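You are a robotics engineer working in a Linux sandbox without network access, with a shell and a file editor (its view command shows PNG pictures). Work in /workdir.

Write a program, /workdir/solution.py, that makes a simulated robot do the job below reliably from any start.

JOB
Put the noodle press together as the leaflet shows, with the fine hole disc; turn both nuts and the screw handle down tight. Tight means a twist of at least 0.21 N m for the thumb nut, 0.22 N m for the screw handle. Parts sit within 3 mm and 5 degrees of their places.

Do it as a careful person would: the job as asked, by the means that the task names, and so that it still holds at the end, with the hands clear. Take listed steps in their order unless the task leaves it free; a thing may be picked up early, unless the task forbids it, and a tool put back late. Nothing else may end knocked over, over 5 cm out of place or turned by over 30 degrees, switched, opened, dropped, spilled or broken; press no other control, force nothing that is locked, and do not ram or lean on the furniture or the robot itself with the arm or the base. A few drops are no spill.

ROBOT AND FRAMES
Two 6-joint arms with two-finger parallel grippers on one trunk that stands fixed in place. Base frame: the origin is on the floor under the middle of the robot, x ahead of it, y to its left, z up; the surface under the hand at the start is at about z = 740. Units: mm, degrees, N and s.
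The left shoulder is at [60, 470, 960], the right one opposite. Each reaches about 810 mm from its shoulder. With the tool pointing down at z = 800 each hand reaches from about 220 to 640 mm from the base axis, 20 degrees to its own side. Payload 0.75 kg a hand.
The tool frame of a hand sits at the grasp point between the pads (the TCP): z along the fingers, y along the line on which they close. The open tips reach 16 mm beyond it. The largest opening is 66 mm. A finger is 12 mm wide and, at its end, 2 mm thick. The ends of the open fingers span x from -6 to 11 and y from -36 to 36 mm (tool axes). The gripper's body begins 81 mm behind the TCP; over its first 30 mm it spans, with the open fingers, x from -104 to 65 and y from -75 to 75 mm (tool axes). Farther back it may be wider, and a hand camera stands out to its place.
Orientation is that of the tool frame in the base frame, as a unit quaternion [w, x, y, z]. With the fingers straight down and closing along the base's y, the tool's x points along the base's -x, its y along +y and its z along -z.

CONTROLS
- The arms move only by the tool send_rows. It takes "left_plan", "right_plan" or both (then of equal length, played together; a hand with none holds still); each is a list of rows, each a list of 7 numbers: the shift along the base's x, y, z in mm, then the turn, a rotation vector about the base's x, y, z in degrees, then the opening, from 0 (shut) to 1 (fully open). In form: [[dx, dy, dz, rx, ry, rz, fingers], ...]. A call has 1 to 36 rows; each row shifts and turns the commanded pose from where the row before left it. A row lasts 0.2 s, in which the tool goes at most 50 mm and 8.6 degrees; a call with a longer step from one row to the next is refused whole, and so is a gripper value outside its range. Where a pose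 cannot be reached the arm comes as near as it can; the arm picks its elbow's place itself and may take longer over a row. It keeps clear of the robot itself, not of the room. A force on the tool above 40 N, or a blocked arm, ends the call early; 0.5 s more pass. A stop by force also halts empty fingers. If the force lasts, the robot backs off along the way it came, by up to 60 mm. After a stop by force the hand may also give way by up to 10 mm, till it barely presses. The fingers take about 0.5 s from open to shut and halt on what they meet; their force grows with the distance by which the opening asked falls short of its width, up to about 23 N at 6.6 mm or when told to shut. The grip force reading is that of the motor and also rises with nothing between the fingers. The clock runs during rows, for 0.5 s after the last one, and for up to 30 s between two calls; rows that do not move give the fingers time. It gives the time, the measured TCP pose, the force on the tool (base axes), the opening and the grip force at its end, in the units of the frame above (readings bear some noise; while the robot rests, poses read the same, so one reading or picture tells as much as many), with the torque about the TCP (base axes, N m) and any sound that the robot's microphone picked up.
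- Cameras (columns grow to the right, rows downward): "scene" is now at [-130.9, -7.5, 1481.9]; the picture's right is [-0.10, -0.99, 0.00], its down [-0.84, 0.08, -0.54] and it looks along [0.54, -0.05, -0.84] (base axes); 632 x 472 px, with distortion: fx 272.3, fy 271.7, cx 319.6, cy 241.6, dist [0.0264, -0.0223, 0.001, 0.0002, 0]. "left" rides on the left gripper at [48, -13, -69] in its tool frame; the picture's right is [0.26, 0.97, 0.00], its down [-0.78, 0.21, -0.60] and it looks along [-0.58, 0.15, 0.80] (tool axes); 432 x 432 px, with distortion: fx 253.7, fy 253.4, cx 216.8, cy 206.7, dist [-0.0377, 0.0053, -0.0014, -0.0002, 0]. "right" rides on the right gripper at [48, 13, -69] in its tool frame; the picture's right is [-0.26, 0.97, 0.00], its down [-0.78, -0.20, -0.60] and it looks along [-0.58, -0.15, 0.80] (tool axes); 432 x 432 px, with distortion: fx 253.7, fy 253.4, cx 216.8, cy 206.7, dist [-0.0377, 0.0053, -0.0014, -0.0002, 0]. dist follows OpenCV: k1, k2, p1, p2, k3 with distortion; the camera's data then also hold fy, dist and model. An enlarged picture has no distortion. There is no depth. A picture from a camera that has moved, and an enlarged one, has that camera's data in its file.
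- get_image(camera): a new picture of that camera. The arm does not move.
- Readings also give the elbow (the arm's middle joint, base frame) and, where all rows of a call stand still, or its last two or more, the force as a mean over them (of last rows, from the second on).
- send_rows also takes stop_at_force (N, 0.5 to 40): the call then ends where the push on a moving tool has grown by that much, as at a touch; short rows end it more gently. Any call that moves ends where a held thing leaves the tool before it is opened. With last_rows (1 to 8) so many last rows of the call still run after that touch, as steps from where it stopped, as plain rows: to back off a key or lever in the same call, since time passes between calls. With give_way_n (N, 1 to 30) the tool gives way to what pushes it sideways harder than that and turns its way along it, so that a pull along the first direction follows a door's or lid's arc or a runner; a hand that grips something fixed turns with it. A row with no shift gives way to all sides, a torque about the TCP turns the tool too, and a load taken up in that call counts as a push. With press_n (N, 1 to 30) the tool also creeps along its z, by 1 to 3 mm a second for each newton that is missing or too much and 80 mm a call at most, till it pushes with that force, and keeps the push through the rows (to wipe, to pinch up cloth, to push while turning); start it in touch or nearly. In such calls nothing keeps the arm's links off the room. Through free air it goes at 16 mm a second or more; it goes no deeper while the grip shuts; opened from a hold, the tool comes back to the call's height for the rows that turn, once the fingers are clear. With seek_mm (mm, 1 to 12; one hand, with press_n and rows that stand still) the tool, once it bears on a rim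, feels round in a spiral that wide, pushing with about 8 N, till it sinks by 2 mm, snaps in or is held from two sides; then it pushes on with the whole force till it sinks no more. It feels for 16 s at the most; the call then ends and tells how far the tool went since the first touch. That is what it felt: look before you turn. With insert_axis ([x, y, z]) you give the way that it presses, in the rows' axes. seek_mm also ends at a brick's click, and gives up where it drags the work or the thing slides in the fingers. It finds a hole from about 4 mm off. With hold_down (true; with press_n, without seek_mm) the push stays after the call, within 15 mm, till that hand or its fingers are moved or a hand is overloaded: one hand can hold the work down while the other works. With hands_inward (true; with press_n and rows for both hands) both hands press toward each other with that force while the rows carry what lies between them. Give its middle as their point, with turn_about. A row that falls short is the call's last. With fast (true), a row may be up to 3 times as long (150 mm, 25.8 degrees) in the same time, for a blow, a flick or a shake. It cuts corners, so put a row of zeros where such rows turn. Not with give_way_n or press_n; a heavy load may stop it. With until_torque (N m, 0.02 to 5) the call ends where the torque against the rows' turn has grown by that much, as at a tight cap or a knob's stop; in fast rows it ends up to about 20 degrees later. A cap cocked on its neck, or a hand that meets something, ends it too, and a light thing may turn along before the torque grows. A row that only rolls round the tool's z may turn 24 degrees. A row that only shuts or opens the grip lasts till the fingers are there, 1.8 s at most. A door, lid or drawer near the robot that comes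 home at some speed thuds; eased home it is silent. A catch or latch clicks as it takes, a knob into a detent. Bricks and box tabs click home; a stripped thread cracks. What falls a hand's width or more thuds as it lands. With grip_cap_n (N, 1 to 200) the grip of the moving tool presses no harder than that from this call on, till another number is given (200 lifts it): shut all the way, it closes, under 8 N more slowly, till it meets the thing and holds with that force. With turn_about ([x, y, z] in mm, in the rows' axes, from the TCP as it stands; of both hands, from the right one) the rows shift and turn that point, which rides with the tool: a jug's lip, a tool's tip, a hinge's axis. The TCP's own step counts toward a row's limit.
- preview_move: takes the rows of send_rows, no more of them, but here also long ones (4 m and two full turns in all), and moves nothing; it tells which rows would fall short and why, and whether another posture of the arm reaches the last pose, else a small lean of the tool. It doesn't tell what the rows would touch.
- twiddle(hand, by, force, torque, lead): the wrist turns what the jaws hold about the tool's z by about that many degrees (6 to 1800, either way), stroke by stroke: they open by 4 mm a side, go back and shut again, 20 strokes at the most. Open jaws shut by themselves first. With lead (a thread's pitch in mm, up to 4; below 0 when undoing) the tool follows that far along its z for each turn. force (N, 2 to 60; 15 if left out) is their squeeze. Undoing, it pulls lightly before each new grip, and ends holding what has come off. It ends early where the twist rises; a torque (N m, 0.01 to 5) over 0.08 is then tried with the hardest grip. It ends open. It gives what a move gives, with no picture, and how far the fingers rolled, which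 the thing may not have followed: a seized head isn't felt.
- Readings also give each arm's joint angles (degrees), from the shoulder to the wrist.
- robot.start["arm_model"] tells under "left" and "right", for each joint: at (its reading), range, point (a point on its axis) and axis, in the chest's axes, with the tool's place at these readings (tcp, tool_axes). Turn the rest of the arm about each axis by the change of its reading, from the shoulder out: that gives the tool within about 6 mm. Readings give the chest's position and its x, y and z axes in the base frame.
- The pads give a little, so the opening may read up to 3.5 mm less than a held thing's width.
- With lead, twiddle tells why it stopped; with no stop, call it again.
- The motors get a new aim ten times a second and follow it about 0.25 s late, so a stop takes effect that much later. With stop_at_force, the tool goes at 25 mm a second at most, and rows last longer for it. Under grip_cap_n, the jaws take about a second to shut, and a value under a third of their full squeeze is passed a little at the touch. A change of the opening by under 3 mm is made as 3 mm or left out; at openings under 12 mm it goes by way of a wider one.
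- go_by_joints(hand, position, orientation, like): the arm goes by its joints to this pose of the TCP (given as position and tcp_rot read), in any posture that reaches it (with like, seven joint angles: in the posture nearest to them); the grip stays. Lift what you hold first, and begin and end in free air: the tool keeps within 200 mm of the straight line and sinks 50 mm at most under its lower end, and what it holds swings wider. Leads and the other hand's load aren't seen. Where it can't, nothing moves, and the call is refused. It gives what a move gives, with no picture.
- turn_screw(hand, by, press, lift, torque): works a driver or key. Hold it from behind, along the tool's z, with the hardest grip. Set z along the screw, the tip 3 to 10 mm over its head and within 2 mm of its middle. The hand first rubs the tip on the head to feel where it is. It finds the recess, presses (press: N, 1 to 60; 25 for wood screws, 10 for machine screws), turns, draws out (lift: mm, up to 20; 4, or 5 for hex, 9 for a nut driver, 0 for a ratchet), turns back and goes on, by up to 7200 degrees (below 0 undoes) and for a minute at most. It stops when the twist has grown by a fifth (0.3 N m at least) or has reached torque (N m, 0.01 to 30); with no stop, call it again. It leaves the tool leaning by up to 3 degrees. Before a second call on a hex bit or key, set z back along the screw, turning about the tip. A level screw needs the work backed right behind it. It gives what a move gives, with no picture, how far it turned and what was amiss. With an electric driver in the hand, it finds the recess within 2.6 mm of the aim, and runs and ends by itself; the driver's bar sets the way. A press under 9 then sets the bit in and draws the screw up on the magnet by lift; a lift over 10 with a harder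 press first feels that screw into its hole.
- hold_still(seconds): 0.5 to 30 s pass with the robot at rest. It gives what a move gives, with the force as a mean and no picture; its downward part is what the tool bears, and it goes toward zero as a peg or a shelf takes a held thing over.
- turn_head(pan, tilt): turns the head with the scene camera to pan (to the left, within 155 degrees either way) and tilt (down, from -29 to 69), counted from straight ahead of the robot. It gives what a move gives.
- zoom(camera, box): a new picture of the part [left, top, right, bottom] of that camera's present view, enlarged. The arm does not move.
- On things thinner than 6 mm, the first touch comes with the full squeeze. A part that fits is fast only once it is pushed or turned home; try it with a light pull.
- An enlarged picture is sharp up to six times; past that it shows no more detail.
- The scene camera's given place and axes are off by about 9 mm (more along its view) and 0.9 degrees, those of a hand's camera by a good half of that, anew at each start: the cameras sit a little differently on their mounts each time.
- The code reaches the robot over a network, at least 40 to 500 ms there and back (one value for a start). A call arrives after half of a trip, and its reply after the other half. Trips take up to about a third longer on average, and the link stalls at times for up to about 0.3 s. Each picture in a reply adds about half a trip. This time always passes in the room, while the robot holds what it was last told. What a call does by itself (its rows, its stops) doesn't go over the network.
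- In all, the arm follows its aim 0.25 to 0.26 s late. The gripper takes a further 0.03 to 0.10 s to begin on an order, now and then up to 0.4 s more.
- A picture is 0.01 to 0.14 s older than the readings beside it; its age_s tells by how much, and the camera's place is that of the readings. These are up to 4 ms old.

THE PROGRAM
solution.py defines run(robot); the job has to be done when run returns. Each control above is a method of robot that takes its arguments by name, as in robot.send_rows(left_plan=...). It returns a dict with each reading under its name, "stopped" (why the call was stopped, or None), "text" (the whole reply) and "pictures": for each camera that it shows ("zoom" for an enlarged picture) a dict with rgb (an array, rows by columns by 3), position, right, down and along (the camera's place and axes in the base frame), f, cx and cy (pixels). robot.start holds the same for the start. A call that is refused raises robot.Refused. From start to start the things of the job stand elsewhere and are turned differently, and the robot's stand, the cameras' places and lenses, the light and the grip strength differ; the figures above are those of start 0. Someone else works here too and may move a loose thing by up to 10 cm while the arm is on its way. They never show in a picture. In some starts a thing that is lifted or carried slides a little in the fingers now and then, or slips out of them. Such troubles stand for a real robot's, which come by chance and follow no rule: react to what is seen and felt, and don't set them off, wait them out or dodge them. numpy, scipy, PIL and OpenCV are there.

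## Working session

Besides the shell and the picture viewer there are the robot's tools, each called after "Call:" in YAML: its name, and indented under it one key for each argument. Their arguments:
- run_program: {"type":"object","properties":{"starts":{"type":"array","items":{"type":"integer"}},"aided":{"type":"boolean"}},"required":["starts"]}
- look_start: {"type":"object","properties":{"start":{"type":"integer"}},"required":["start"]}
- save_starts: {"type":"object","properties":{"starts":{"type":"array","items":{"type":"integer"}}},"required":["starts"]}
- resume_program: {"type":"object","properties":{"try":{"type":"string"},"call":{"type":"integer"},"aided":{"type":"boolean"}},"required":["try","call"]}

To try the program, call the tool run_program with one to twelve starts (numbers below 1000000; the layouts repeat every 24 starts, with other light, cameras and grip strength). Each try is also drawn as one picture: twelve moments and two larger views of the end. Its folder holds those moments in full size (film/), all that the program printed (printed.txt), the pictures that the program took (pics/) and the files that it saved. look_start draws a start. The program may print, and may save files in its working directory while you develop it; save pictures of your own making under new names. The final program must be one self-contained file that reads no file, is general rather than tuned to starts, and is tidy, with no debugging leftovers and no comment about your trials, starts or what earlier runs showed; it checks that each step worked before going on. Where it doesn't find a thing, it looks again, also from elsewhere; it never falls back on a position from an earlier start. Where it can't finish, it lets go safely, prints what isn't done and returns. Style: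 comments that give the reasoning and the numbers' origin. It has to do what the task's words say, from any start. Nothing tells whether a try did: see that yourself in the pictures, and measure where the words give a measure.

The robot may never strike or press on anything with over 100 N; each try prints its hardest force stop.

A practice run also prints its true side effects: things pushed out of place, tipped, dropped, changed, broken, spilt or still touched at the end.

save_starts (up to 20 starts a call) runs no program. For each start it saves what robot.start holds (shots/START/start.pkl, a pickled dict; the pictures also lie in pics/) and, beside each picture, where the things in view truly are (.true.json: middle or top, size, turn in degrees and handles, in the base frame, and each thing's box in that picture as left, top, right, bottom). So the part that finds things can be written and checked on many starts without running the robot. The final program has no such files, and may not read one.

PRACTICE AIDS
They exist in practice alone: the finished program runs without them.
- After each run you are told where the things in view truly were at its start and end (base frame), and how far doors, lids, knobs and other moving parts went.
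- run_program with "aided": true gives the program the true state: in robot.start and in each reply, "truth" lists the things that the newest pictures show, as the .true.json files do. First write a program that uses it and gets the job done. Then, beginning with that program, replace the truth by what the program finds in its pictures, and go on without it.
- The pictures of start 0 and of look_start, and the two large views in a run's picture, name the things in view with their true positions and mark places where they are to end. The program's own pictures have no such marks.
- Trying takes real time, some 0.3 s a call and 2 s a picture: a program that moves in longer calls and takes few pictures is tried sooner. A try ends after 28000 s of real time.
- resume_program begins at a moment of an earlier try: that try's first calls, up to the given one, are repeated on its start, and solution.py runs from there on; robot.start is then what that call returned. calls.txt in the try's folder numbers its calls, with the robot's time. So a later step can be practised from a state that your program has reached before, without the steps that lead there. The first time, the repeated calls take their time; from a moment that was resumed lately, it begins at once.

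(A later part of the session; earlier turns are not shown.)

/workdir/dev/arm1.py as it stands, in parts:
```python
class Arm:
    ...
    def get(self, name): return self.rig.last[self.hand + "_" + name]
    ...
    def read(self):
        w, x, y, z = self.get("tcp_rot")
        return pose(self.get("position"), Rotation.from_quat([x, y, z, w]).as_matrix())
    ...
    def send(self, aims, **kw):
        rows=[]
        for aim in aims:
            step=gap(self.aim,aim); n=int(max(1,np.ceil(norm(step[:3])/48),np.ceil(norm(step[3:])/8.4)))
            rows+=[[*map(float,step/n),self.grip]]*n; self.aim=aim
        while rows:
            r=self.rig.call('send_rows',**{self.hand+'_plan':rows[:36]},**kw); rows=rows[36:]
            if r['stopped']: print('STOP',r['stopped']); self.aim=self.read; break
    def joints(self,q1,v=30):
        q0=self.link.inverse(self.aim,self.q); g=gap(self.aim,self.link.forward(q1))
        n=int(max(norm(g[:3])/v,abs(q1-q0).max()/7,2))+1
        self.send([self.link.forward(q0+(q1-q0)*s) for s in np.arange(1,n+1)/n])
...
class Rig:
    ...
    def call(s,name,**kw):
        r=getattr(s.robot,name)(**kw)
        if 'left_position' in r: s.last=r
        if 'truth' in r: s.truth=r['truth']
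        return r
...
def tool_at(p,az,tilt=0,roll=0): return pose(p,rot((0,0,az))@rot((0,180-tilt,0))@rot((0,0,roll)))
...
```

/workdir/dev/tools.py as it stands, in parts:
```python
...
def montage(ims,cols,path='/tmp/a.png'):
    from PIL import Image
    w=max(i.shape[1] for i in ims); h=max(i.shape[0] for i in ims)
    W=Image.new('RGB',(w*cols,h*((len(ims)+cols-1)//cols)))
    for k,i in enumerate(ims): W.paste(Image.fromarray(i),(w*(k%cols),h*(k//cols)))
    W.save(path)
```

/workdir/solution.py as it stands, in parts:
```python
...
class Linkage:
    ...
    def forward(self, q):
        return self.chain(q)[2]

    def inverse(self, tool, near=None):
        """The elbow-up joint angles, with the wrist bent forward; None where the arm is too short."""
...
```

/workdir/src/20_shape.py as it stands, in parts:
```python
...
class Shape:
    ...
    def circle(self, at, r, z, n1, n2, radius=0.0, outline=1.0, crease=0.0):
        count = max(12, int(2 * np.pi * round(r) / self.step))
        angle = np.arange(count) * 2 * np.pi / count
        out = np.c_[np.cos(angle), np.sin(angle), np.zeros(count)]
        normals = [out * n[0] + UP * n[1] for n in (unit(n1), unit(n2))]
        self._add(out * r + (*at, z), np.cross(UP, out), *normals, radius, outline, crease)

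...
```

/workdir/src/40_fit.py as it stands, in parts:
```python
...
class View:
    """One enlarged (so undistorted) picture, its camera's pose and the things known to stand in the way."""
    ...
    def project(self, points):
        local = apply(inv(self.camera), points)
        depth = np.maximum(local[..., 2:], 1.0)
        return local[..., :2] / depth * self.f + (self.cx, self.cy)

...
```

```bash
cd /workdir && cat src/40_fit.py src/50_kin.py
```

```text
# ---------------------------------------------------------------- fitting shapes to pictures

class View:
    """One enlarged (so undistorted) picture, its camera's pose and the things known to stand in the way."""

    def __init__(self, picture, camera=None, blockers=()):
        self.rgb = np.ascontiguousarray(picture["rgb"])
        self.f, self.cx, self.cy = picture["f"], picture["cx"], picture["cy"]
        self.camera = camera_pose(picture) if camera is None else camera
        self.blockers = list(blockers)
        self.height, self.width = self.rgb.shape[:2]
        # The root lifts the contrast in the dark green parts to that of the bright ones.
        self.tone = cv2.GaussianBlur(np.sqrt(self.rgb.astype(np.float32) + 6), (0, 0), 0.7)
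        self._maps = {}

    @property
    def eye(self):
        return self.camera[:3, 3]

    def project(self, points):
        local = apply(inv(self.camera), points)
        depth = np.maximum(local[..., 2:], 1.0)
        return local[..., :2] / depth * self.f + (self.cx, self.cy)

    def ray(self, pixel):
        pixel = np.asarray(pixel, float)
        flat = (pixel - (self.cx, self.cy)) / self.f
        return unit(np.concatenate([flat, np.ones_like(flat[..., :1])], -1) @ self.camera[:3, :3].T)

    def on_level(self, pixel, z):
        ray = self.ray(pixel)
        return self.eye + ray * ((z - self.eye[2]) / np.minimum(ray[..., 2:], -1e-3))

    def scale(self, point):
        """Pixels to a millimetre at that point."""
        return self.f / max(apply(inv(self.camera), point)[2], 1.0)

    def inside(self, pixel, margin=3):
        return ((pixel > margin) & (pixel < (self.width - 1 - margin, self.height - 1 - margin))).all(-1)

    def sample(self, pixel, image=None):
        pixel = np.asarray(pixel, np.float32)
        flat = pixel.reshape(len(pixel), -1, 2)
        out = cv2.remap(self.tone if image is None else image, flat, None, cv2.INTER_LINEAR,
                        borderMode=cv2.BORDER_REPLICATE)
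        return out.reshape(*pixel.shape[:-1], -1)

    def edge_maps(self, shrink):
        """Edge strength (0 to 1) for eight directions, in a picture shrunk by that factor."""
        if shrink not in self._maps:
            small = cv2.resize(self.tone, None, fx=1 / shrink, fy=1 / shrink, interpolation=cv2.INTER_AREA)
            gx, gy = (cv2.Sobel(small, cv2.CV_32F, *d, ksize=3) / 8 for d in ((1, 0), (0, 1)))
            xx, xy, yy = (gx * gx).sum(2), (gx * gy).sum(2), (gy * gy).sum(2)
            strength = np.sqrt(xx + yy)
            # What stands out from its surroundings counts: soft shadows and busy print do not.
            strength = strength / (strength + 0.12 + cv2.GaussianBlur(strength, (0, 0), 3))
            angle = np.arctan2(2 * xy, xx - yy)
            maps = [strength * np.clip(np.cos(angle - k * np.pi / 4), 0, 1) ** 2 for k in range(8)]
            self._maps[shrink] = [cv2.GaussianBlur(cv2.dilate(m, np.ones((2, 2))), (0, 0), 0.7) for m in maps]
        return self._maps[shrink]


def camera_pose(picture):
    axes = np.array([picture["right"], picture["down"], picture["along"]], float).T
    return pose(picture["position"], Rotation.from_matrix(axes).as_matrix())


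class Trace:
    """The samples of a shape that one view shows at a pose."""

    def __init__(self, view, shape, place, others=(), spacing=4.0, most=500, clip=True):
        self.view, self.shape = view, shape
        eye = apply(inv(place), view.eye)
        points, weight, out = shape.edges(eye)
        world = apply(place, points)
        keep = (weight > 0) & (apply(inv(view.camera), world)[:, 2] > 20)
        if clip:
            keep &= view.inside(view.project(world))
        which = np.flatnonzero(keep)
        stride = max(1.0, spacing / (shape.step * view.scale(apply(place, shape.middle))), len(which) / most / 1.5)
        which = which[np.arange(0, len(which) - 0.5, stride).astype(int)]
        lifted = points[which] + 0.35 * out[which]
        seen = ~shape.hides(lifted, eye)
        for other, where in (*others, *view.blockers):
            to_other = inv(where) @ place
            seen[seen] = ~other.hides(apply(to_other, lifted[seen]), apply(to_other, eye))
        self.which, self.weight = which[seen], weight[which[seen]]
        self.points, self.out = points[self.which], out[self.which]

    def __len__(self):
        return len(self.which)

    def pixels(self, place):
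        """Pixel, unit normal and pixels a millimetre along the edge, for each sample."""
        self.points = self.shape.edges(apply(inv(place), self.view.eye), self.which)[0]
        pixel = self.view.project(apply(place, self.points))
        along = self.view.project(apply(place, self.points + 0.1 * self.shape.tangent[self.which])) - pixel
        return pixel, unit(along)[:, ::-1] * (1, -1), np.linalg.norm(along, axis=1) * 10

    def search(self, place, reach):
        """Keeps, for each sample, the four strongest edges within reach pixels across it."""
        self.start, self.normal, density = self.pixels(place)
        across = np.arange(-reach - 2, reach + 2.1, 0.5)
        length = np.maximum(3.0, self.shape.smear[self.which] * density)
        along = self.normal[:, ::-1] * (1, -1) * length[:, None]
        grid = (self.start[:, None, None] + across[None, :, None, None] * self.normal[:, None, None]
                + np.linspace(-0.4, 0.4, 5)[None, None, :, None] * along[:, None, None])
        profile = self.view.sample(grid).mean(2)
        slope = np.linalg.norm(profile[:, 3:] - profile[:, :-3], axis=2) / 1.5
        left, mid, right = slope[:, :-2], slope[:, 1:-1], slope[:, 2:]
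        peak = np.where((mid > left) & (mid >= right), mid, 0)
        best = np.argsort(-peak, axis=1)[:, :4]
        left, mid, right, peak = (np.take_along_axis(v, best, 1) for v in (left, mid, right, peak))
        self.offset = across[best + 1] + 0.75 + 0.25 * (left - right) / np.minimum(left - 2 * mid + right, -1e-6)
        # A slope of 0.15 a pixel is about twice the grain; the floor under a peak takes soft shading out.
        peak = np.maximum(peak - np.quantile(slope, 0.3, axis=1)[:, None], 0)
        self.strength = peak ** 2 / (peak ** 2 + 0.15 ** 2) * (0.35 + 0.65 * peak / (peak.max(1, keepdims=True) + 1e-6))

    def misfit(self, place, spread):
        """Distance to the likeliest edge, its weight, and how the distance changes with the pose."""
        world = apply(place, self.points)
        moved = ((self.view.project(world) - self.start) * self.normal).sum(1)
        distance = self.offset - moved[:, None]
        likely = self.strength / (1 + (distance / spread) ** 2) ** 2
        best = likely.argmax(1)[:, None]
        distance, likely = (np.take_along_axis(v, best, 1)[:, 0] for v in (distance, likely))
        local = apply(inv(self.view.camera), world)
        pull = np.c_[self.normal, -(self.normal * local[:, :2]).sum(1) / local[:, 2]] * self.view.f / local[:, 2:]
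        return distance, likely, pull @ self.view.camera[:3, :3].T, world


class Fit:
    """A fitted pose; score is the share of the expected edges that were found, sigma the spread left."""

    def __init__(self, place, score=0.0, count=0, info=None):
        self.place, self.score, self.count, self.info = place, score, count, info

    @property
    def sigma(self):
        return np.sqrt(np.diag(np.linalg.inv(self.info)))


def refine(views, shape, place, sigma, others=(), reaches=(10, 5, 3, 2), prior=None):
    """Moves a shape till its edges lie on those of the views. sigma (base axes, mm and degrees, about the
    shape's origin) says how far it may stray from prior, by default from where it starts."""
    prior = place if prior is None else prior
    stiffness = np.diag(1 / np.square(sigma, dtype=float))
    info, found, expected, count = stiffness, 0.0, 0.0, 0
    for reach in reaches:
        traces = [t for t in (Trace(v, shape, place, others) for v in views) if len(t) > 3]
        if not traces:
            return Fit(place, info=stiffness)
        for trace in traces:
            trace.search(place, reach)
        for spread in np.geomspace(reach, max(0.8, reach / 3), 5):
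            info, pull = stiffness.copy(), stiffness @ gap(place, prior)
            found = expected = count = 0
            for trace in traces:
                distance, likely, direction, world = trace.misfit(place, spread)
                jacobian = np.c_[direction, np.radians(np.cross(world - place[:3, 3], direction))]
                # Neighbouring samples share their errors, so each counts as good to two pixels only.
                weight = trace.weight * likely / max(2.0, spread) ** 2
                info += jacobian.T @ (jacobian * weight[:, None])
                pull += jacobian.T @ (weight * distance)
                found += (trace.weight * np.minimum(1, 2 * likely)).sum()
                expected += trace.weight.sum()
                count += len(trace)
            place = nudged(place, np.linalg.solve(info, pull))
    return Fit(place, found / expected, count, info)


def slide(view, shape, place, reach, others=(), best=3):
    """Slides the shape's edges over the picture by up to reach mm; gives the best scores with their poses."""
    scale = view.scale(apply(place, shape.middle))
    shrink = int(np.clip(round(shape.size * scale / 110), 1, 4))
    trace = Trace(view, shape, place, others, spacing=3 * shrink, most=160)
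    if len(trace) < 8:
        return []
    pixel, normal, _ = trace.pixels(place)
    span = int(min(reach * scale, view.width / 2) / shrink) + 1
    maps = [cv2.copyMakeBorder(m, *[span + 1] * 4, cv2.BORDER_CONSTANT, value=0.12) for m in view.edge_maps(shrink)]
    kinds = np.round(np.arctan2(normal[:, 1], normal[:, 0]) * 8 / np.pi).astype(int) % 8
    total = np.zeros((2 * span + 1,) * 2, np.float32)
    for (u, v), kind, weight in zip(((pixel + 0.5) / shrink).astype(int) + 1, kinds, trace.weight):
        total += weight * maps[kind][v:v + 2 * span + 1, u:u + 2 * span + 1]
    total /= trace.weight.sum()
    peaks = np.argwhere(total == cv2.dilate(total, np.ones((5, 5))))
    middle = apply(place, shape.middle)
    out = []
    for v, u in sorted(peaks, key=lambda p: -total[p[0], p[1]])[:best]:
        aim = view.ray(view.project(middle) + (np.array([u, v]) - span) * shrink)
        out.append((float(total[v, u]), view.eye + aim * norm(middle - view.eye) - middle))
    return out


# ---------------------------------------------------------------- kinematics

class Linkage:
    """Closed-form kinematics of one arm. The left arm mirrors the right; its three roll angles are negated."""

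    def __init__(self, start, hand):
        model = start["arm_model"][hand]
        points = np.array(model["point"], float)
        self.mirror = np.array([1, 1, 1, 1, 1, 1] if hand == "right" else [-1, 1, 1, -1, 1, -1], float)
        self.shoulder = points[1] + start["chest position"]
        upper = points[3] - points[1]
        self.upper, self.fore = norm(upper), norm(points[5] - points[3])
        self.tool = norm(model["tcp"] - points[5])
        self.crank = np.degrees(np.arctan2(norm(upper[:2]), upper[2])) - model["at"][1]
        self.limits = np.delete(np.array(model["range"], float), 2, 0)

    def chain(self, q):
        """Elbow, wrist and tool pose."""
        waist = rot((0, 0, q[0]))
        elbow = self.shoulder + waist @ rot((0, q[1] + self.crank, 0)) @ UP * self.upper
        turn = waist @ rot((0, q[1] + q[2], 0))
        wrist = elbow + turn[:, 2] * self.fore
        turn = turn @ rot((0, 0, q[3])) @ rot((0, q[4], 0)) @ rot((0, 0, q[5]))
        return elbow, wrist, pose(wrist + turn[:, 2] * self.tool, turn)

    def forward(self, q):
        return self.chain(q)[2]

    def inverse(self, tool, near=None):
        """The elbow-up joint angles, with the wrist bent forward; None where the arm is too short."""
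        x, y, z = tool[:3, 3] - tool[:3, 2] * self.tool - self.shoulder
        out, span = np.hypot(x, y), np.sqrt(x * x + y * y + z * z)
        bend = (span ** 2 - self.upper ** 2 - self.fore ** 2) / (2 * self.upper * self.fore)
        if abs(bend) > 1:
            return None
        bend = np.arccos(bend)
        lean = np.arctan2(out, z) - np.arctan2(self.fore * np.sin(bend), self.upper + self.fore * np.cos(bend))
        q = np.degrees([np.arctan2(y, x), lean, bend, 0, 0, 0]) + (0, -self.crank, self.crank, 0, 0, 0)
        rest = (rot((0, 0, q[0])) @ rot((0, q[1] + q[2], 0))).T @ tool[:3, :3]
        q[3:] = np.degrees([np.arctan2(rest[1, 2], rest[0, 2]), np.arccos(np.clip(rest[2, 2], -1, 1)),
                            np.arctan2(rest[2, 1], -rest[2, 0])])
        if near is not None:
            q[5] = near[5] + wrap(q[5] - near[5])
        return q
```

```bash
cd /workdir && cat dev/tools.py dev/dims.py dev/arm1.py; cat solution.py | tail -60
```

```text
import pickle,glob,sys,os
for _f in sorted(glob.glob('/workdir/src/*.py')):
    exec(compile(open(_f).read(),_f,'exec'))
np.set_printoptions(precision=2,suppress=True,linewidth=200)
def overlay(view,items,up=2,others=()):
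    im=cv2.resize(view.rgb,None,fx=up,fy=up,interpolation=cv2.INTER_CUBIC)
    im=(255*(im/255.)**0.7).astype(np.uint8)
    for shape,place in items:
        t=Trace(view,shape,place,others,spacing=4,most=1500)
        if not len(t): continue
        px,_,_=t.pixels(place)
        for (u,v),w in zip((px+.5)*up-.5,t.weight):
            cv2.circle(im,(int(round(u*16)),int(round(v*16))),14,(255,0,255) if w>=.6 else (0,255,255),-1,cv2.LINE_AA,4)
    return im
def montage(ims,cols,path='/tmp/a.png'):
    from PIL import Image
    w=max(i.shape[1] for i in ims); h=max(i.shape[0] for i in ims)
    W=Image.new('RGB',(w*cols,h*((len(ims)+cols-1)//cols)))
    for k,i in enumerate(ims): W.paste(Image.fromarray(i),(w*(k%cols),h*(k//cols)))
    W.save(path)
exec(open('/workdir/dev/tools.py').read())
def frame(p):
    s=Shape(); s.box((-95,-65,0),(95,65,p['bh']),p['br'],bottom=.5)
    for k in(-1,1):
        x=k*p['px']
        s.rod((x,0,21),(x,0,p['sz']),p['pr'])
        s.rod((x,0,p['sz']+1),(x,0,218),p['sr'],.6,2.5)
        s.turned([(p['fr'],p['bh'],0,0),(p['fr'],p['fz'],.3,0),(p['pr'],p['fz']+2,0,0),(p['pr'],p['sz'],1,.3),(3.6,p['sz'],0,0),(3.6,219,0,0),(p['tr'],220,1,.3),(0,220,0,0)],(x,0))
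        lo,hi=sorted((k*(p['ro']-2),k*p['bl']))
        s.box((lo,-p['bw'],p['b0']),(hi,p['bw'],p['b1']),p['bbr'])
    s.turned([(p['rh'],p['r0'],1,0),(p['ro'],p['r0'],1,0),(p['ro'],p['r1'],1,.5),(p['ri'],p['r1'],1,.5),(p['ri2'],p['rl'],0,.3),(p['rh'],p['rl'],1,.3)],closed=True)
    s.rod((0,0,p['r0']),(0,0,p['r1']),p['ro'])
    return s.done()
def dish(p):
    s=Shape(); s.turned([(0,0,0,0),(p['r0'],0,1,0),(p['r1'],p['z1'],1,0),(p['r2'],p['h'],1,.5),(p['r3'],p['h'],1,1),(p['r4'],p['t'],0,1),(0,p['t'],0,0)]); return s.done()
def disc(p):
    s=Shape(1.); s.turned([(0,0,0,0),(p['r']-p['c0'],0,1,0),(p['r'],p['c0'],1,0),(p['r'],3-p['c'],1,0),(p['r']-p['c'],3,1,0),(0,3,0,0)]); return s.done()
def barrel(p):
    s=Shape(); s.turned([(p['ri'],0,1,0),(25-p['c0'],0,1,0),(25,p['c0'],1,0),(25,60-p['c'],1,0),(25-p['c'],60,1,0),(p['ri'],60,1,1)],closed=True); s.rod((0,0,2),(0,0,58),25); return s.done()
def piston(p):
    s=Shape(1.); s.turned([(0,0,0,0),(p['r']-p['c0'],0,1,0),(p['r'],p['c0'],1,0),(p['r'],p['h']-p['c'],1,0),(p['r']-p['c'],p['h'],1,0),(p['rs'],p['h'],0,.4),(p['rs'],75-p['c1'],1,0),(p['rs']-p['c1'],75,1,.3),(0,75,0,0)])
    s.rod((0,0,2),(0,0,14),p['r']); s.rod((0,0,20),(0,0,73),p['rs']); return s.done()
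def bar(p):
    s=Shape(); s.box((-92,-p['w'],0),(92,p['w'],p['h']),p['br'],top=.3,bottom=.6)
    for k in(-1,1): s.circle((k*p['px'],0),p['hr'],p['h'],(0,1),(-1,0),0,1,1)
    s.turned([(p['ro'],p['h'],0,1),(p['ro'],p['z'],1,.3),(p['ri'],p['z'],1,.5),(p['ri']-2,p['z']-2,0,0),(0,p['z']-2,0,0)]); s.rod((0,0,15),(0,0,21),p['ro'])
    return s.done()
def nut(p):
    s=Shape(.8); s.turned([(p['ri'],0,0,0),(p['rh'],0,1,0),(p['rh'],p['z0'],0,0),(p['r'],p['z0'],.6,0),(p['r'],16-p['c'],.6,0),(p['r']-p['c'],16,.6,0),(p['ri'],16,1,1)],closed=True); s.rod((0,0,4),(0,0,15),14.9); return s.done()
def screw(p):
    s=Shape(1.); s.box((-31,-p['w'],p['h0']),(31,p['w'],99),p['br'])
    s.turned([(0,0,0,0),(p['tr'],0,1,0),(5,1.5,0,0),(5,p['c0'],0,0),(p['cr'],p['c0'],1,.5),(p['cr'],p['c1'],1,.5),(p['nr'],p['c1'],0,.3),(p['nr'],p['h0']+2,0,0)])
    s.rod((0,0,3),(0,0,55),p['sr'],.6,4); s.rod((0,0,p['c0']),(0,0,p['c1']),p['cr']); s.rod((0,0,p['c1']),(0,0,p['h0']),p['nr'])
    return s.done()
M={'press frame':(frame,dict(bh=12,br=2,px=75,pr=8,sz=190,sr=3.7,fr=12,fz=18,tr=3,bl=88,bw=11,b0=60,b1=72,bbr=1.5,ro=33,ri=27,ri2=26,rh=20,r0=56,r1=80,rl=62)),
'catch dish':(dish,dict(r0=42,r1=50,z1=15.5,r2=50.5,h=17,r3=47,r4=40,t=2)),
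'fine hole disc':(disc,dict(r=25.3,c=.7,c0=.7)),
'press barrel':(barrel,dict(ri=21.5,c=1,c0=1)),
'press piston':(piston,dict(r=21,h=16,c=1,c0=1,rs=8,c1=1)),
'cross bar':(bar,dict(w=14,h=14,br=.3,px=75,hr=4.7,ro=15,z=22,ri=8.5)),
'thumb nut':(nut,dict(ri=4.2,rh=11,z0=3,r=14.7,c=1)),
'screw handle':(screw,dict(w=9,h0=81,br=5,tr=4,c0=58,c1=64,cr=11,nr=7,sr=5.3))}
def true_pose(t):
    c=np.array(t['centre'])
    if t['name']=='screw handle':
        R=rot((0,0,t['yaw']))@rot((93,0,0))
        return [pose(c-r[:,2]*49.5,r) for r in (R,rot((0,0,180))@R)]
    return [upright(c[0],c[1],t['foot_top_z'][0],t['yaw'])]
def collect(name,runs):
    out=[]
    for r in runs:
        for e in pickle.load(open(f'/workdir/runs/{r}/log.pkl','rb')):
            if e['tag']!=name: continue
            v=View(e['pic']); ts=[t for t in e['truth'] if t['name']==name]
            if not ts: continue
            t=min(ts,key=lambda t:norm(v.project(np.array(t['centre']))-216))
            out.append((v,true_pose(t),e))
    return out
def locate(v,sh,places):
    best=None
    for P in places:
        for sc,d in slide(v,sh,P,35):
            f=refine([v],sh,shifted(P,d),[15,15,15,4,4,4],reaches=(16,10,6,3,2))
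            if best is None or f.score>best.score: best=f
    return best
def bundle(name,obs,p,fixed=(),rounds=(6,4,3,2,2),ps=2.):
    fn=M[name][0]; keys=[k for k in p if k not in fixed]
    for reach in rounds:
        sh=fn(p); H=np.eye(len(keys))/ps**2; g=np.zeros(len(keys))
        var=[]
        for k in keys:
            s2=fn({**p,k:p[k]+.01})
            if len(s2.point)!=len(sh.point): s2=fn({**p,k:p[k]-.01}); var.append((s2,-.01))
            else: var.append((s2,.01))
        for o in obs:
            v=o[0]; f=refine([v],sh,o[1],[15,15,15,4,4,4],reaches=(reach,)); o[1]=P=f.place; o[2]=f.score
            t=Trace(v,sh,P)
            if len(t)<5: continue
            t.search(P,reach); dist,lk,dr,w=t.misfit(P,max(.8,reach/3))
            J=np.c_[dr,np.radians(np.cross(w-P[:3,3],dr))]; eye=apply(inv(P),v.eye)
            Jp=np.array([((s2.edges(eye,t.which)[0]-t.points)@P[:3,:3].T*dr).sum(1)/d if len(s2.point)==len(sh.point) else 0*dist for s2,d in var]).T
            Jp[abs(Jp)>200]=0
            W=t.weight*lk/2
            A=J.T@(J*W[:,None])+np.diag(1/np.square([15.,15,15,3,3,3])); B=J.T@(Jp*W[:,None]); Ai=np.linalg.inv(A)
            H+=Jp.T@(Jp*W[:,None])-B.T@Ai@B; g+=Jp.T@(W*dist)-B.T@Ai@(J.T@(W*dist))
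        d=np.linalg.solve(H,g)
        for k,x in zip(keys,d): p[k]+=float(x)
    print(name,{k:(round(p[k],2),round(float(s),2)) for k,s in zip(keys,np.sqrt(np.diag(np.linalg.inv(H))))},np.array([o[2] for o in obs]))
    return p
if __name__=='__main__':
    ims=[]
    for name in sys.argv[1:]:
        fn,p=M[name]; sh=fn(p); obs=[]
        for v,Ps,e in collect(name,['006_start1','006_start7','007_start1']):
            f=locate(v,sh,Ps)
            if f and f.score>.3: obs.append([v,f.place,f.score])
        p=bundle(name,obs,p,rounds=(10,10,8,8,6,6,4,4,3,2,2)); sh=fn(p)
        k=12//(len(sys.argv)-1)
        ims+=[overlay(o[0],[(sh,o[1])],1)[:432,:432] for o in (obs[-k//2:]+obs[1:1+k//2])]
    montage(ims,4)
class Arm:
    def __init__(self, rig, hand):
        self.rig, self.hand = rig, hand
        self.link = Linkage(rig.last, hand)
        self.aim = self.read
        self.grip = 1.0
        self.lag = np.array([[-0.1, -0.2, -1.2, -0.3, 0.2, -0.3], [0.3, 1.6, -0.2, 0.3, 0.7, 0.2]])
    def get(self, name): return self.rig.last[self.hand + "_" + name]
    @property
    def read(self):
        w, x, y, z = self.get("tcp_rot")
        return pose(self.get("position"), Rotation.from_quat([x, y, z, w]).as_matrix())
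    @property
    def q(self):
        raw=np.delete(self.get("joint angles"), 2) * self.link.mirror
        q=self.link.inverse(self.read, raw)
        return raw if q is None or abs(q-raw).max()>1 else (q+raw)/2
    def send(self, aims, **kw):
        rows=[]
        for aim in aims:
            step=gap(self.aim,aim); n=int(max(1,np.ceil(norm(step[:3])/48),np.ceil(norm(step[3:])/8.4)))
            rows+=[[*map(float,step/n),self.grip]]*n; self.aim=aim
        while rows:
            r=self.rig.call('send_rows',**{self.hand+'_plan':rows[:36]},**kw); rows=rows[36:]
            if r['stopped']: print('STOP',r['stopped']); self.aim=self.read; break
    def joints(self,q1,v=30):
        q0=self.link.inverse(self.aim,self.q); g=gap(self.aim,self.link.forward(q1))
        n=int(max(norm(g[:3])/v,abs(q1-q0).max()/7,2))+1
        self.send([self.link.forward(q0+(q1-q0)*s) for s in np.arange(1,n+1)/n])
    def go(self,T,v=30):
        q=self.link.inverse(T); assert q is not None,T
        self.joints(q,v)
    def fine(self,T,times=4):
        goal=self.link.inverse(T,self.q)
        for k in range(times):
            q=self.q; d=goal-q
            move=abs(d)>np.array([.04,.08,.08,.1,.08,.15])
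            side=(d<0).astype(int); lag=self.lag[side,np.arange(6)]; mid=self.lag.mean(0)
            qc=np.where(move,goal-lag,q-mid); qr=np.where(move,goal-mid,q-mid)
            self.send([self.link.forward(qc)]*3+[self.link.forward(qr)])
            q2=self.q; e=q2-qc
            for j in np.flatnonzero(move):
                self.lag[side[j],j]+=0.7*(e[j]-self.lag[side[j],j])
            print('   fine',gap(T,self.read),q2-goal,self.get('ft_force'))
class Rig:
    def __init__(s,robot): s.robot=robot; s.last=robot.start; s.log=[]
    def call(s,name,**kw):
        r=getattr(s.robot,name)(**kw)
        if 'left_position' in r: s.last=r
        if 'truth' in r: s.truth=r['truth']
        return r
    def pic(s,cam,box=None,tag=None):
        if box is None: box=[0,0,632,472] if cam=='scene' else [0,0,432,432]
        r=s.call('zoom',camera=cam,box=[float(b) for b in box]); p=r['pictures']['zoom']
        s.log.append(dict(cam=cam,pic=p,tag=tag,box=box,r={k:v for k,v in s.last.items() if k!='pictures'},truth=r.get('truth'),keys=list(r)))
        return p
    def save(s):
        import pickle; pickle.dump(s.log,open('log.pkl','wb'))
np.set_printoptions(precision=2,suppress=True,linewidth=200)
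DOWN=rot((0,180,0))
def tool_at(p,az,tilt=0,roll=0): return pose(p,rot((0,0,az))@rot((0,180-tilt,0))@rot((0,0,roll)))
def box_at(p,X,rad,W=432,H=432):
    v_=View(p); u,v=v_.project(np.array(X,float)); s=max(v_.scale(np.array(X,float))*rad,H/12)
    a=s*W/H; u=np.clip(u,a,W-a); v=np.clip(v,s,H-s)
    return [u-a,v-s,u+a,v+s]
        while rows:
            r=self.rig.call('send_rows',**{self.hand+'_plan':rows[:36]},**kw); rows=rows[36:]
            if r['stopped']: print('STOP',r['stopped']); self.aim=self.read; break
    def joints(self,q1,v=30):
        q0=self.link.inverse(self.aim,self.q); g=gap(self.aim,self.link.forward(q1))
        n=int(max(norm(g[:3])/v,abs(q1-q0).max()/7,2))+1
        self.send([self.link.forward(q0+(q1-q0)*s) for s in np.arange(1,n+1)/n])
    def go(self,T,v=30):
        q=self.link.inverse(T); assert q is not None,T
        self.joints(q,v)
    def fine(self,T,times=4):
        goal=self.link.inverse(T,self.q)
        for k in range(times):
            q=self.q; d=goal-q
            move=abs(d)>np.array([.04,.08,.08,.1,.08,.15])
            side=(d<0).astype(int); lag=self.lag[side,np.arange(6)]; mid=self.lag.mean(0)
            qc=np.where(move,goal-lag,q-mid); qr=np.where(move,goal-mid,q-mid)
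            self.send([self.link.forward(qc)]*3+[self.link.forward(qr)])
            q2=self.q; e=q2-qc
            for j in np.flatnonzero(move):
                self.lag[side[j],j]+=0.7*(e[j]-self.lag[side[j],j])
            print('   fine',gap(T,self.read),q2-goal,self.get('ft_force'))
class Rig:
    def __init__(s,robot): s.robot=robot; s.last=robot.start; s.log=[]
    def call(s,name,**kw):
        r=getattr(s.robot,name)(**kw)
        if 'left_position' in r: s.last=r
        if 'truth' in r: s.truth=r['truth']
        return r
    def pic(s,cam,box=None,tag=None):
        if box is None: box=[0,0,632,472] if cam=='scene' else [0,0,432,432]
        r=s.call('zoom',camera=cam,box=[float(b) for b in box]); p=r['pictures']['zoom']
        s.log.append(dict(cam=cam,pic=p,tag=tag,box=box,r={k:v for k,v in s.last.items() if k!='pictures'},truth=r.get('truth'),keys=list(r)))
        return p
    def save(s):
        import pickle; pickle.dump(s.log,open('log.pkl','wb'))
np.set_printoptions(precision=2,suppress=True,linewidth=200)
DOWN=rot((0,180,0))
def tool_at(p,az,tilt=0,roll=0): return pose(p,rot((0,0,az))@rot((0,180-tilt,0))@rot((0,0,roll)))
def box_at(p,X,rad,W=432,H=432):
    v_=View(p); u,v=v_.project(np.array(X,float)); s=max(v_.scale(np.array(X,float))*rad,H/12)
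    a=s*W/H; u=np.clip(u,a,W-a); v=np.clip(v,s,H-s)
    return [u-a,v-s,u+a,v+s]
def run(robot):
    rig=Rig(robot); A={h:Arm(rig,h) for h in('left','right')}
    for h,s in(('left',1),('right',-1)):
        a=A[h]; a.joints(np.array([-5*s,-5,100,0,90,0.]))
        for g in (1,.5,.15):
            a.grip=g; a.send([a.aim]*3)
            rig.pic(h,[40,100,392,432],'wide'); rig.pic(h,[110,100,330,300] if g==1 else [150,115,290,255],'tip')
        a.grip=1
    if robot.start['left_position'][0]==352.8:
        a=A['left']; sc=rig.pic('scene',tag='full'); eye=sc['position']
        P=np.array([380,120,920.]); v=unit(P+[0,60,0]-eye); z=unit(np.cross(v,np.cross([0,-1,0],v)))
        for x in (-v,np.cross(z,v),np.cross(v,z)):
            T=pose(P,np.c_[x,np.cross(z,x),z]); q=a.link.inverse(T); print(q)
            if abs(q[5])>170: continue
            a.joints(q); a.send([a.aim]*3)
            rig.pic('scene',box_at(sc,P-z*90,125,632,472),'hand')
    rig.save()
```

View /workdir/start0/pics/000_scene.png

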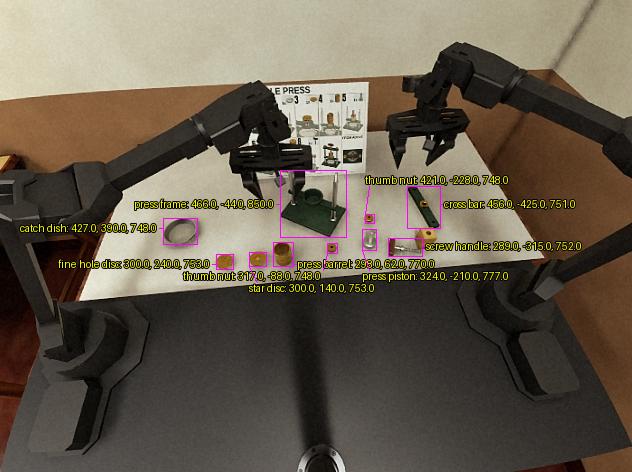

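```bash
cd /workdir && cat > /tmp/v.py <<'E'
exec(open('/workdir/dev/tools.py').read())
ims=[]
L=pickle.load(open('runs/008_start6/log.pkl','rb'))
print([(e['cam'],e['tag']) for e in L])
for k in (0,1,3,5,6,7): ims.append(L[k]['pic']['rgb'])
montage(ims,3)
ims=[e['pic']['rgb'] for e in L if e['tag']=='hand']
montage(ims,2,'/tmp/b.png')
E
python3 /tmp/v.py
```

```text
[('left', 'wide'), ('left', 'tip'), ('left', 'wide'), ('left', 'tip'), ('left', 'wide'), ('left', 'tip'), ('right', 'wide'), ('right', 'tip'), ('right', 'wide'), ('right', 'tip'), ('right', 'wide'), ('right', 'tip'), ('scene', 'full'), ('scene', 'hand'), ('scene', 'hand'), ('scene', 'hand')]
```

View /tmp/a.png

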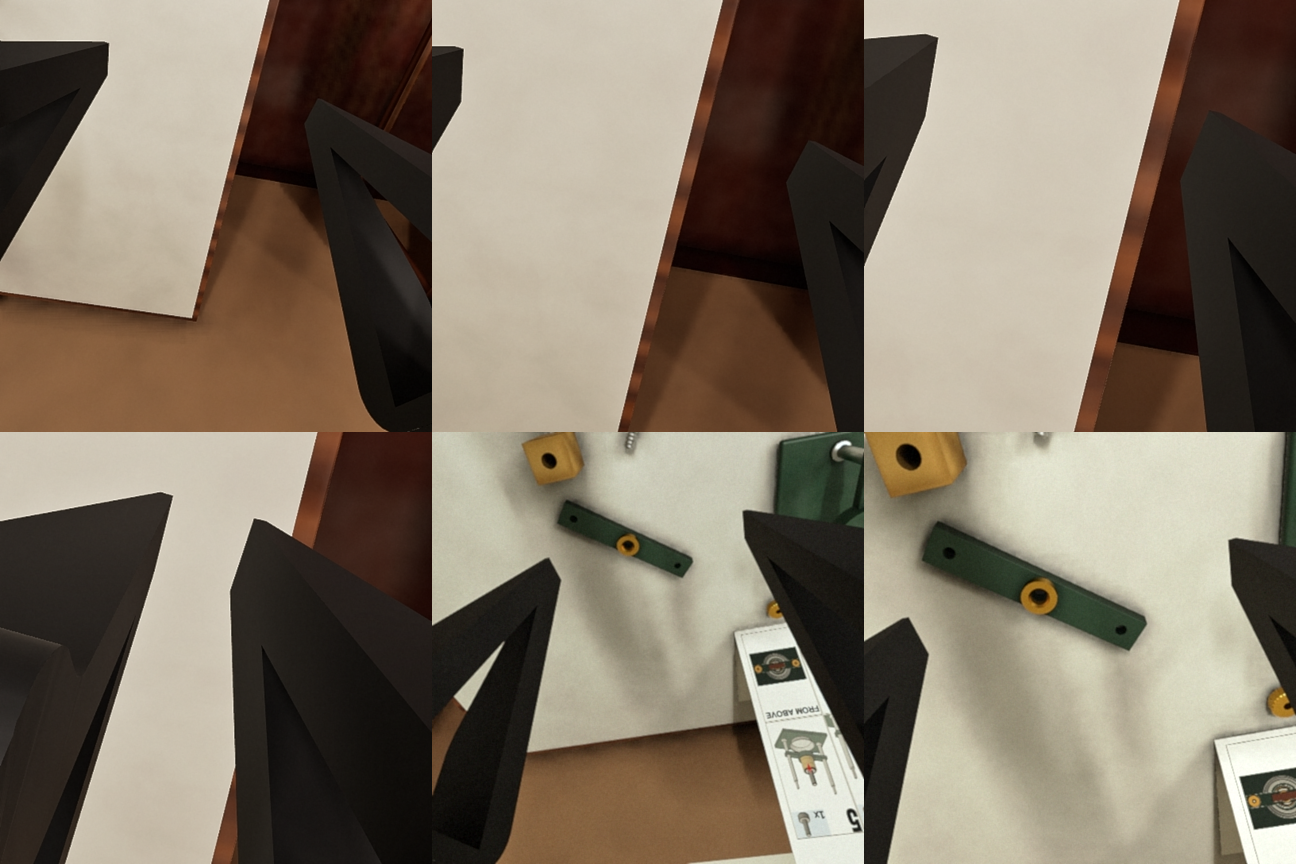

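View /tmp/b.png

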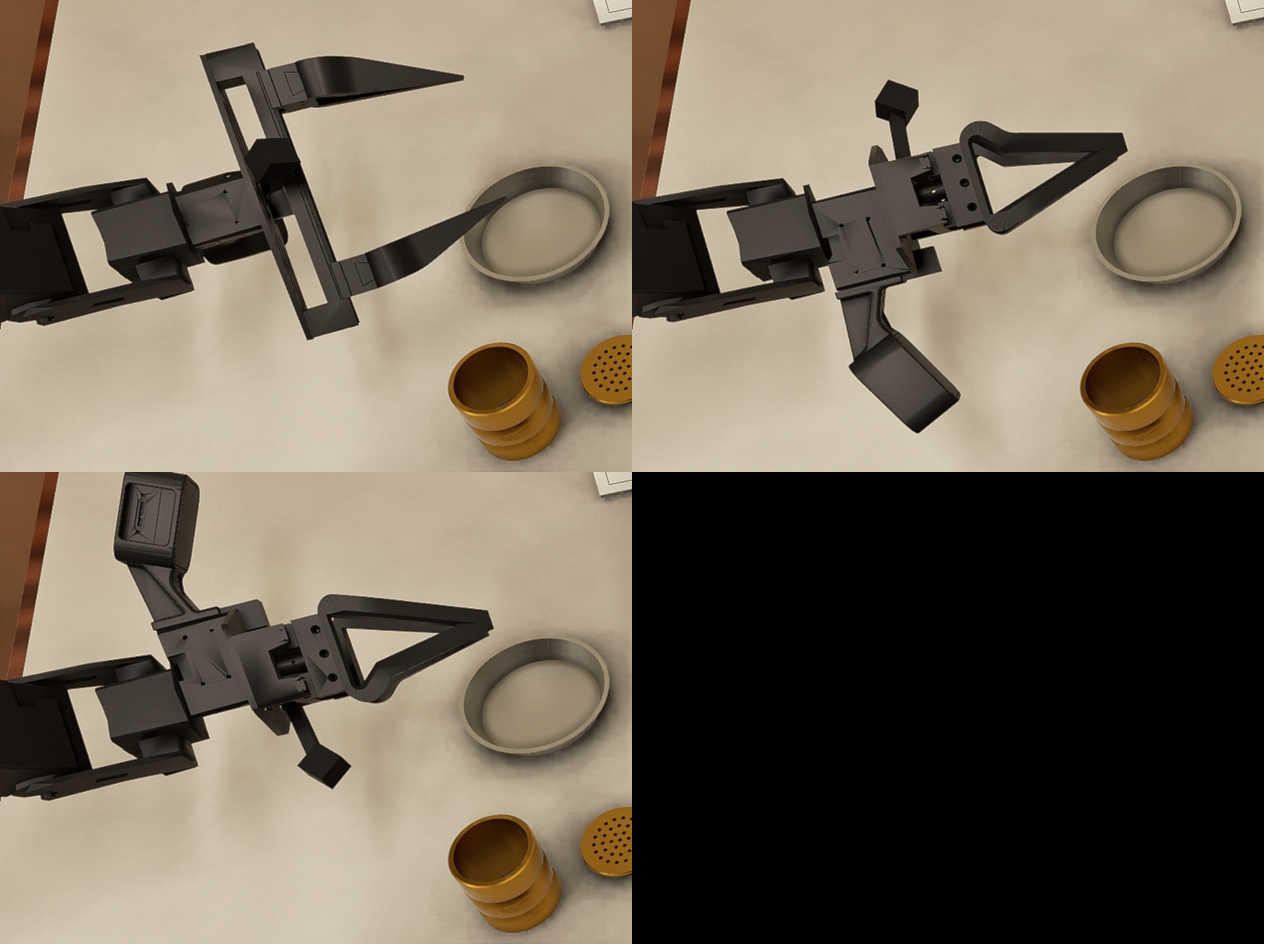

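```bash
cd /workdir && cat > /tmp/v.py <<'E'
exec(open('/workdir/dev/tools.py').read())
import json
ims=[]
for s in range(12):
    st=pickle.load(open(f'shots/{s}/start.pkl','rb'))
    T={}
    for f in glob.glob(f'shots/{s}/pics/*.true.json'):
        d=json.load(open(f)); d=d if isinstance(d,list) else d.get('things',d)
        for t in d: T[(t['name'],round(t['centre'][0]))]=t
    print(s,' '.join(f"{k[0].split()[-1][:4] if 'disc' not in k[0] else k[0][:4]}({t['centre'][0]:.0f},{t['centre'][1]:.0f}{',%.0f°'%t['yaw'] if k[0] in('press frame','cross bar','screw handle') else ''})" for k,t in sorted(T.items())))
    p=st['pictures']['scene']; v=View(p)
    # top view
    xs=np.arange(800,180,-2.5); ys=np.arange(620,-620,-2.5)
    G=np.stack(np.meshgrid(xs,ys,indexing='ij'),-1); G=np.concatenate([G,np.full(G.shape[:2]+(1,),745.)],-1)
    px=v.project(G).astype(np.float32)
    im=cv2.remap(v.rgb,px,None,cv2.INTER_LINEAR)
    for sy in(470,-470):
        cv2.circle(im,(int((620-sy)/2.5),int((800-60)/2.5)),int(500/2.5),(255,0,0),1)
    cv2.putText(im,str(s),(5,20),0,.7,(255,255,0),2)
    ims.append(im)
montage(ims,3)
E
python3 /tmp/v.py
```

```text
0 dish(427,390) bar(456,-425,-172°) fine(300,240) barr(298,62) fram(466,-44,-123°) pist(324,-210) hand(289,-315,161°) star(300,140) nut(317,-88) nut(421,-228)
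1 dish(620,393) bar(398,-306,117°) fine(354,294) barr(558,169) fram(390,58,7°) pist(359,-69) hand(536,-85,-69°) star(350,190) nut(489,-177) nut(553,-223)
2 dish(597,384) bar(619,-207,-112°) fine(403,335) barr(661,207) fram(492,72,-56°) pist(445,-98) hand(335,-87,21°) star(400,240) nut(521,-314) nut(649,52)
3 dish(471,416) bar(446,-194,-78°) fine(349,285) leaf(672,79) barr(457,273) fram(455,49,86°) pist(628,-211) hand(339,-240,17°) star(350,190) nut(323,-136) nut(327,-39)
4 dish(453,224) bar(457,-530,-163°) fine(294,147) leaf(739,-91) barr(353,-212) fram(477,-5,-112°) pist(308,-38) hand(373,-331,-75°) star(300,40) nut(431,-238) nut(488,-189)
5 dish(501,454) bar(567,-83,-53°) fine(352,489) barr(357,291) fram(504,248,4°) pist(466,119) hand(339,-240,-30°) star(350,390) nut(309,210) nut(357,-85)
6 dish(488,131) bar(483,-483,-129°) fine(353,89) barr(339,157) fram(498,-227,177°) pist(439,-90) hand(328,-431,-120°) star(350,-10) nut(356,-186) nut(643,-285)
7 dish(463,290) bar(437,-454,-44°) fine(300,240) leaf(723,-64) barr(402,42) fram(366,-89,-173°) pist(296,-452) hand(511,-291,34°) star(300,140) nut(368,-301) nut(566,-155)
8 dish(477,424) bar(529,-400,-153°) fine(305,291) leaf(729,-12) barr(455,257) fram(469,40,-112°) pist(524,-154) hand(464,-249,-1°) star(300,190) nut(346,-171) nut(371,-362)
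9 dish(483,297) bar(534,-236,-99°) fine(350,290) barr(607,240) fram(514,57,-57°) pist(319,-102) hand(426,-121,-174°) star(350,190) nut(421,-231) nut(623,-307)
10 dish(573,335) bar(623,-364,-3°) fine(346,284) barr(489,206) fram(474,-8,-134°) pist(325,-208) hand(397,-302,-151°) star(350,190) nut(318,-324) nut(415,-238)
11 dish(545,419) bar(474,-224,124°) fine(300,440) barr(377,68) fram(465,244,-151°) pist(346,-277) hand(398,-42,-59°) star(300,340) nut(470,89) nut(503,-14)
```

View /tmp/a.png

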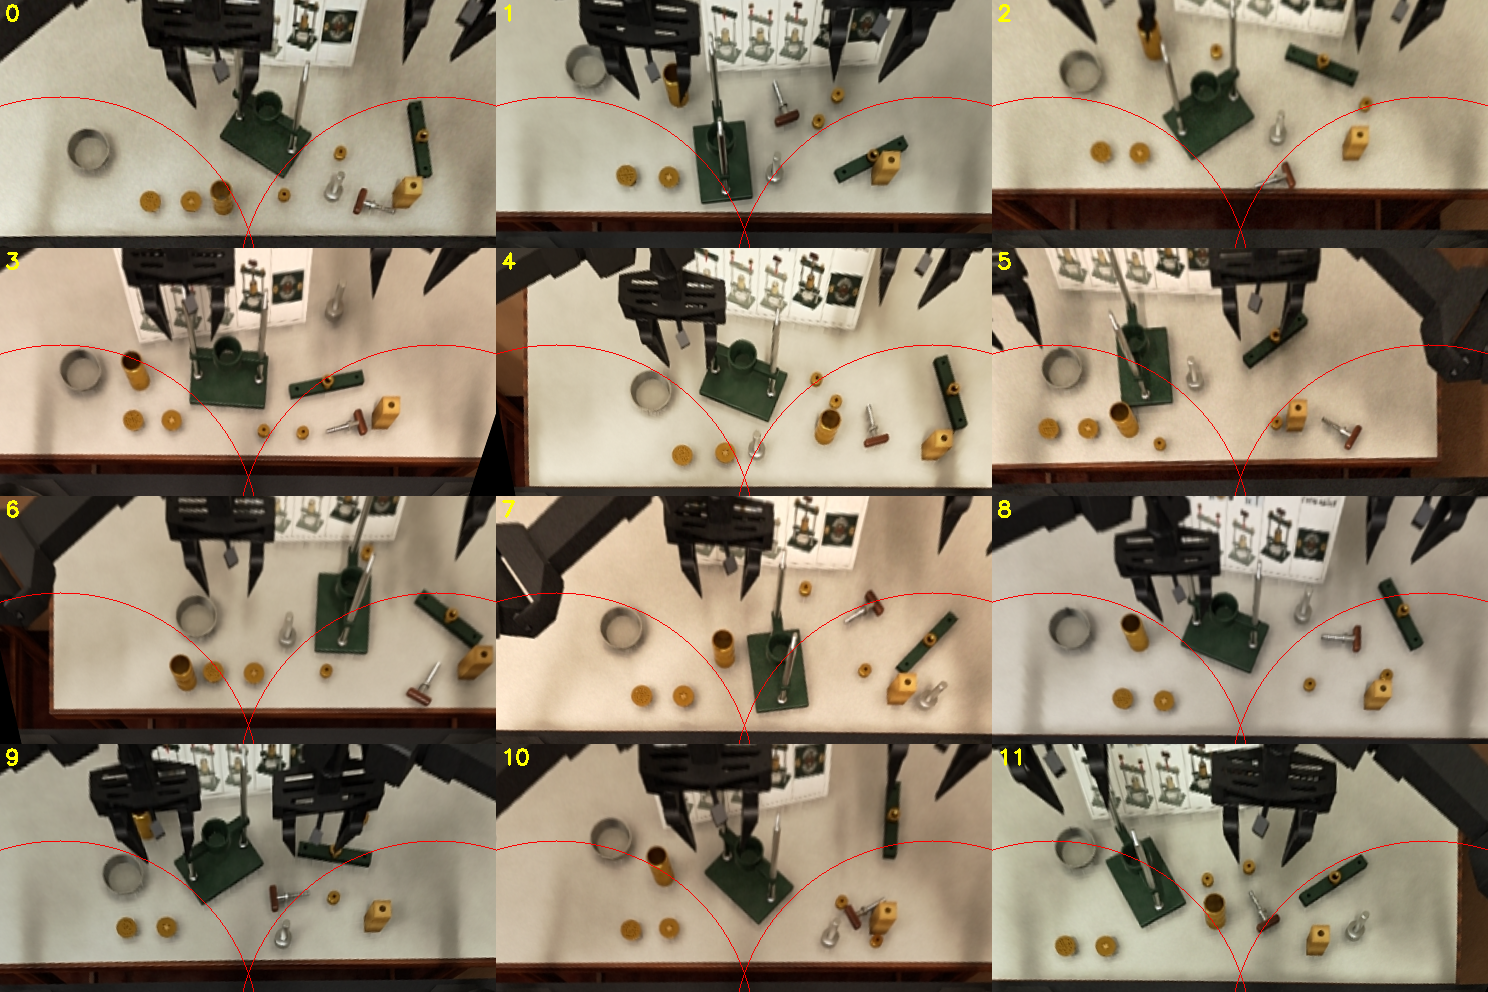

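```bash
cd /workdir
cat > /tmp/exp.py <<'E'
def run(robot):
    rig=Rig(robot); a=Arm(rig,'right'); out=[]
    q0=a.link.inverse(tool_at((430,-330,980),20))
    a.joints(q0)
    def rec(tag,qc):
        out.append((tag,rig.last['time'],qc.copy(),a.q,np.delete(a.get('joint angles'),2),a.get('ft_force')))
    def hold(tag,qc,ts):
        rec(tag,qc)
        for t in ts:
            rig.call('hold_still',seconds=t); rec(tag,qc)
    hold('arrive',q0,[.5,.5,1,1,2,4,8,15,30])
    q=q0.copy()
    for d in (.2,.2,.2,.2,.2,.2,.2,.2,.2,.2,.2,.2,-.2,-.2,-.2,-.2,-.2,-.2,-.2,-.2,-.2,-.2,-.2,-.2,-.2,-.2,-.2,-.2,-.2,-.2):
        q=q+d*np.array([.5,1,-1,1,1,1]); a.send([a.link.forward(q)]); rec('stair',q)
    hold('stair',q,[.5,1,2,4,8,15])
    for d in (3,-3):
        q=q+d*np.array([.5,1,-1,1,1,1]); a.send([a.link.forward(q)]); hold('step',q,[.5,.5,1,2,4,8,15])
    import pickle; pickle.dump(out,open('id.pkl','wb'))
E
cat src/*.py dev/arm1.py /tmp/exp.py > solution.py
```

```text
(no output)
```

Call:
run_program:
  starts: [0]
  aided: true

```text
start 0: the program ran to its end; ended at 198 s after 62 calls; force stops 0; side effects: none; picture: runs/009_start0/film.png
truly, at the start (base frame, mm): press frame middle [466.0, -44.0, 850.0], turned -123.0 degrees; catch dish middle [427.0, 390.0, 748.0], turned -143.0 degrees; fine hole disc middle [300.0, 240.0, 753.0], turned -90.0 degrees; press barrel middle [298.0, 62.0, 770.0], turned 52.0 degrees; press piston middle [324.0, -210.0, 777.0], turned 111.0 degrees; cross bar middle [456.0, -425.0, 751.0], turned -172.0 degrees; thumb nut middle [421.0, -228.0, 748.0], turned 3.0 degrees; thumb nut middle [317.0, -88.0, 748.0], turned -164.0 degrees; screw handle middle [289.0, -315.0, 752.0], turned 161.0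 degrees; star disc middle [300.0, 140.0, 753.0], turned -90.0 degrees
truly, at the end (base frame, mm): press frame middle [466.0, -44.0, 850.0], turned -123.0 degrees; catch dish middle [427.0, 390.0, 748.0], turned -143.0 degrees; fine hole disc middle [300.0, 240.0, 753.0], turned -90.0 degrees; press barrel middle [298.0, 62.0, 770.0], turned 52.0 degrees; press piston middle [324.0, -210.0, 777.0], turned 111.0 degrees; cross bar middle [456.0, -425.0, 751.0], turned -172.0 degrees; thumb nut middle [421.0, -228.0, 748.0], turned 3.0 degrees; thumb nut middle [317.0, -88.0, 748.0], turned -164.0 degrees; screw handle middle [289.0, -315.0, 752.0], turned 161.0 degrees; star disc middle [300.0, 140.0, 753.0], turned -90.0 degrees; noodle press leaflet middle [743.0, -51.0, 873.0], turned -91.0 degrees
```

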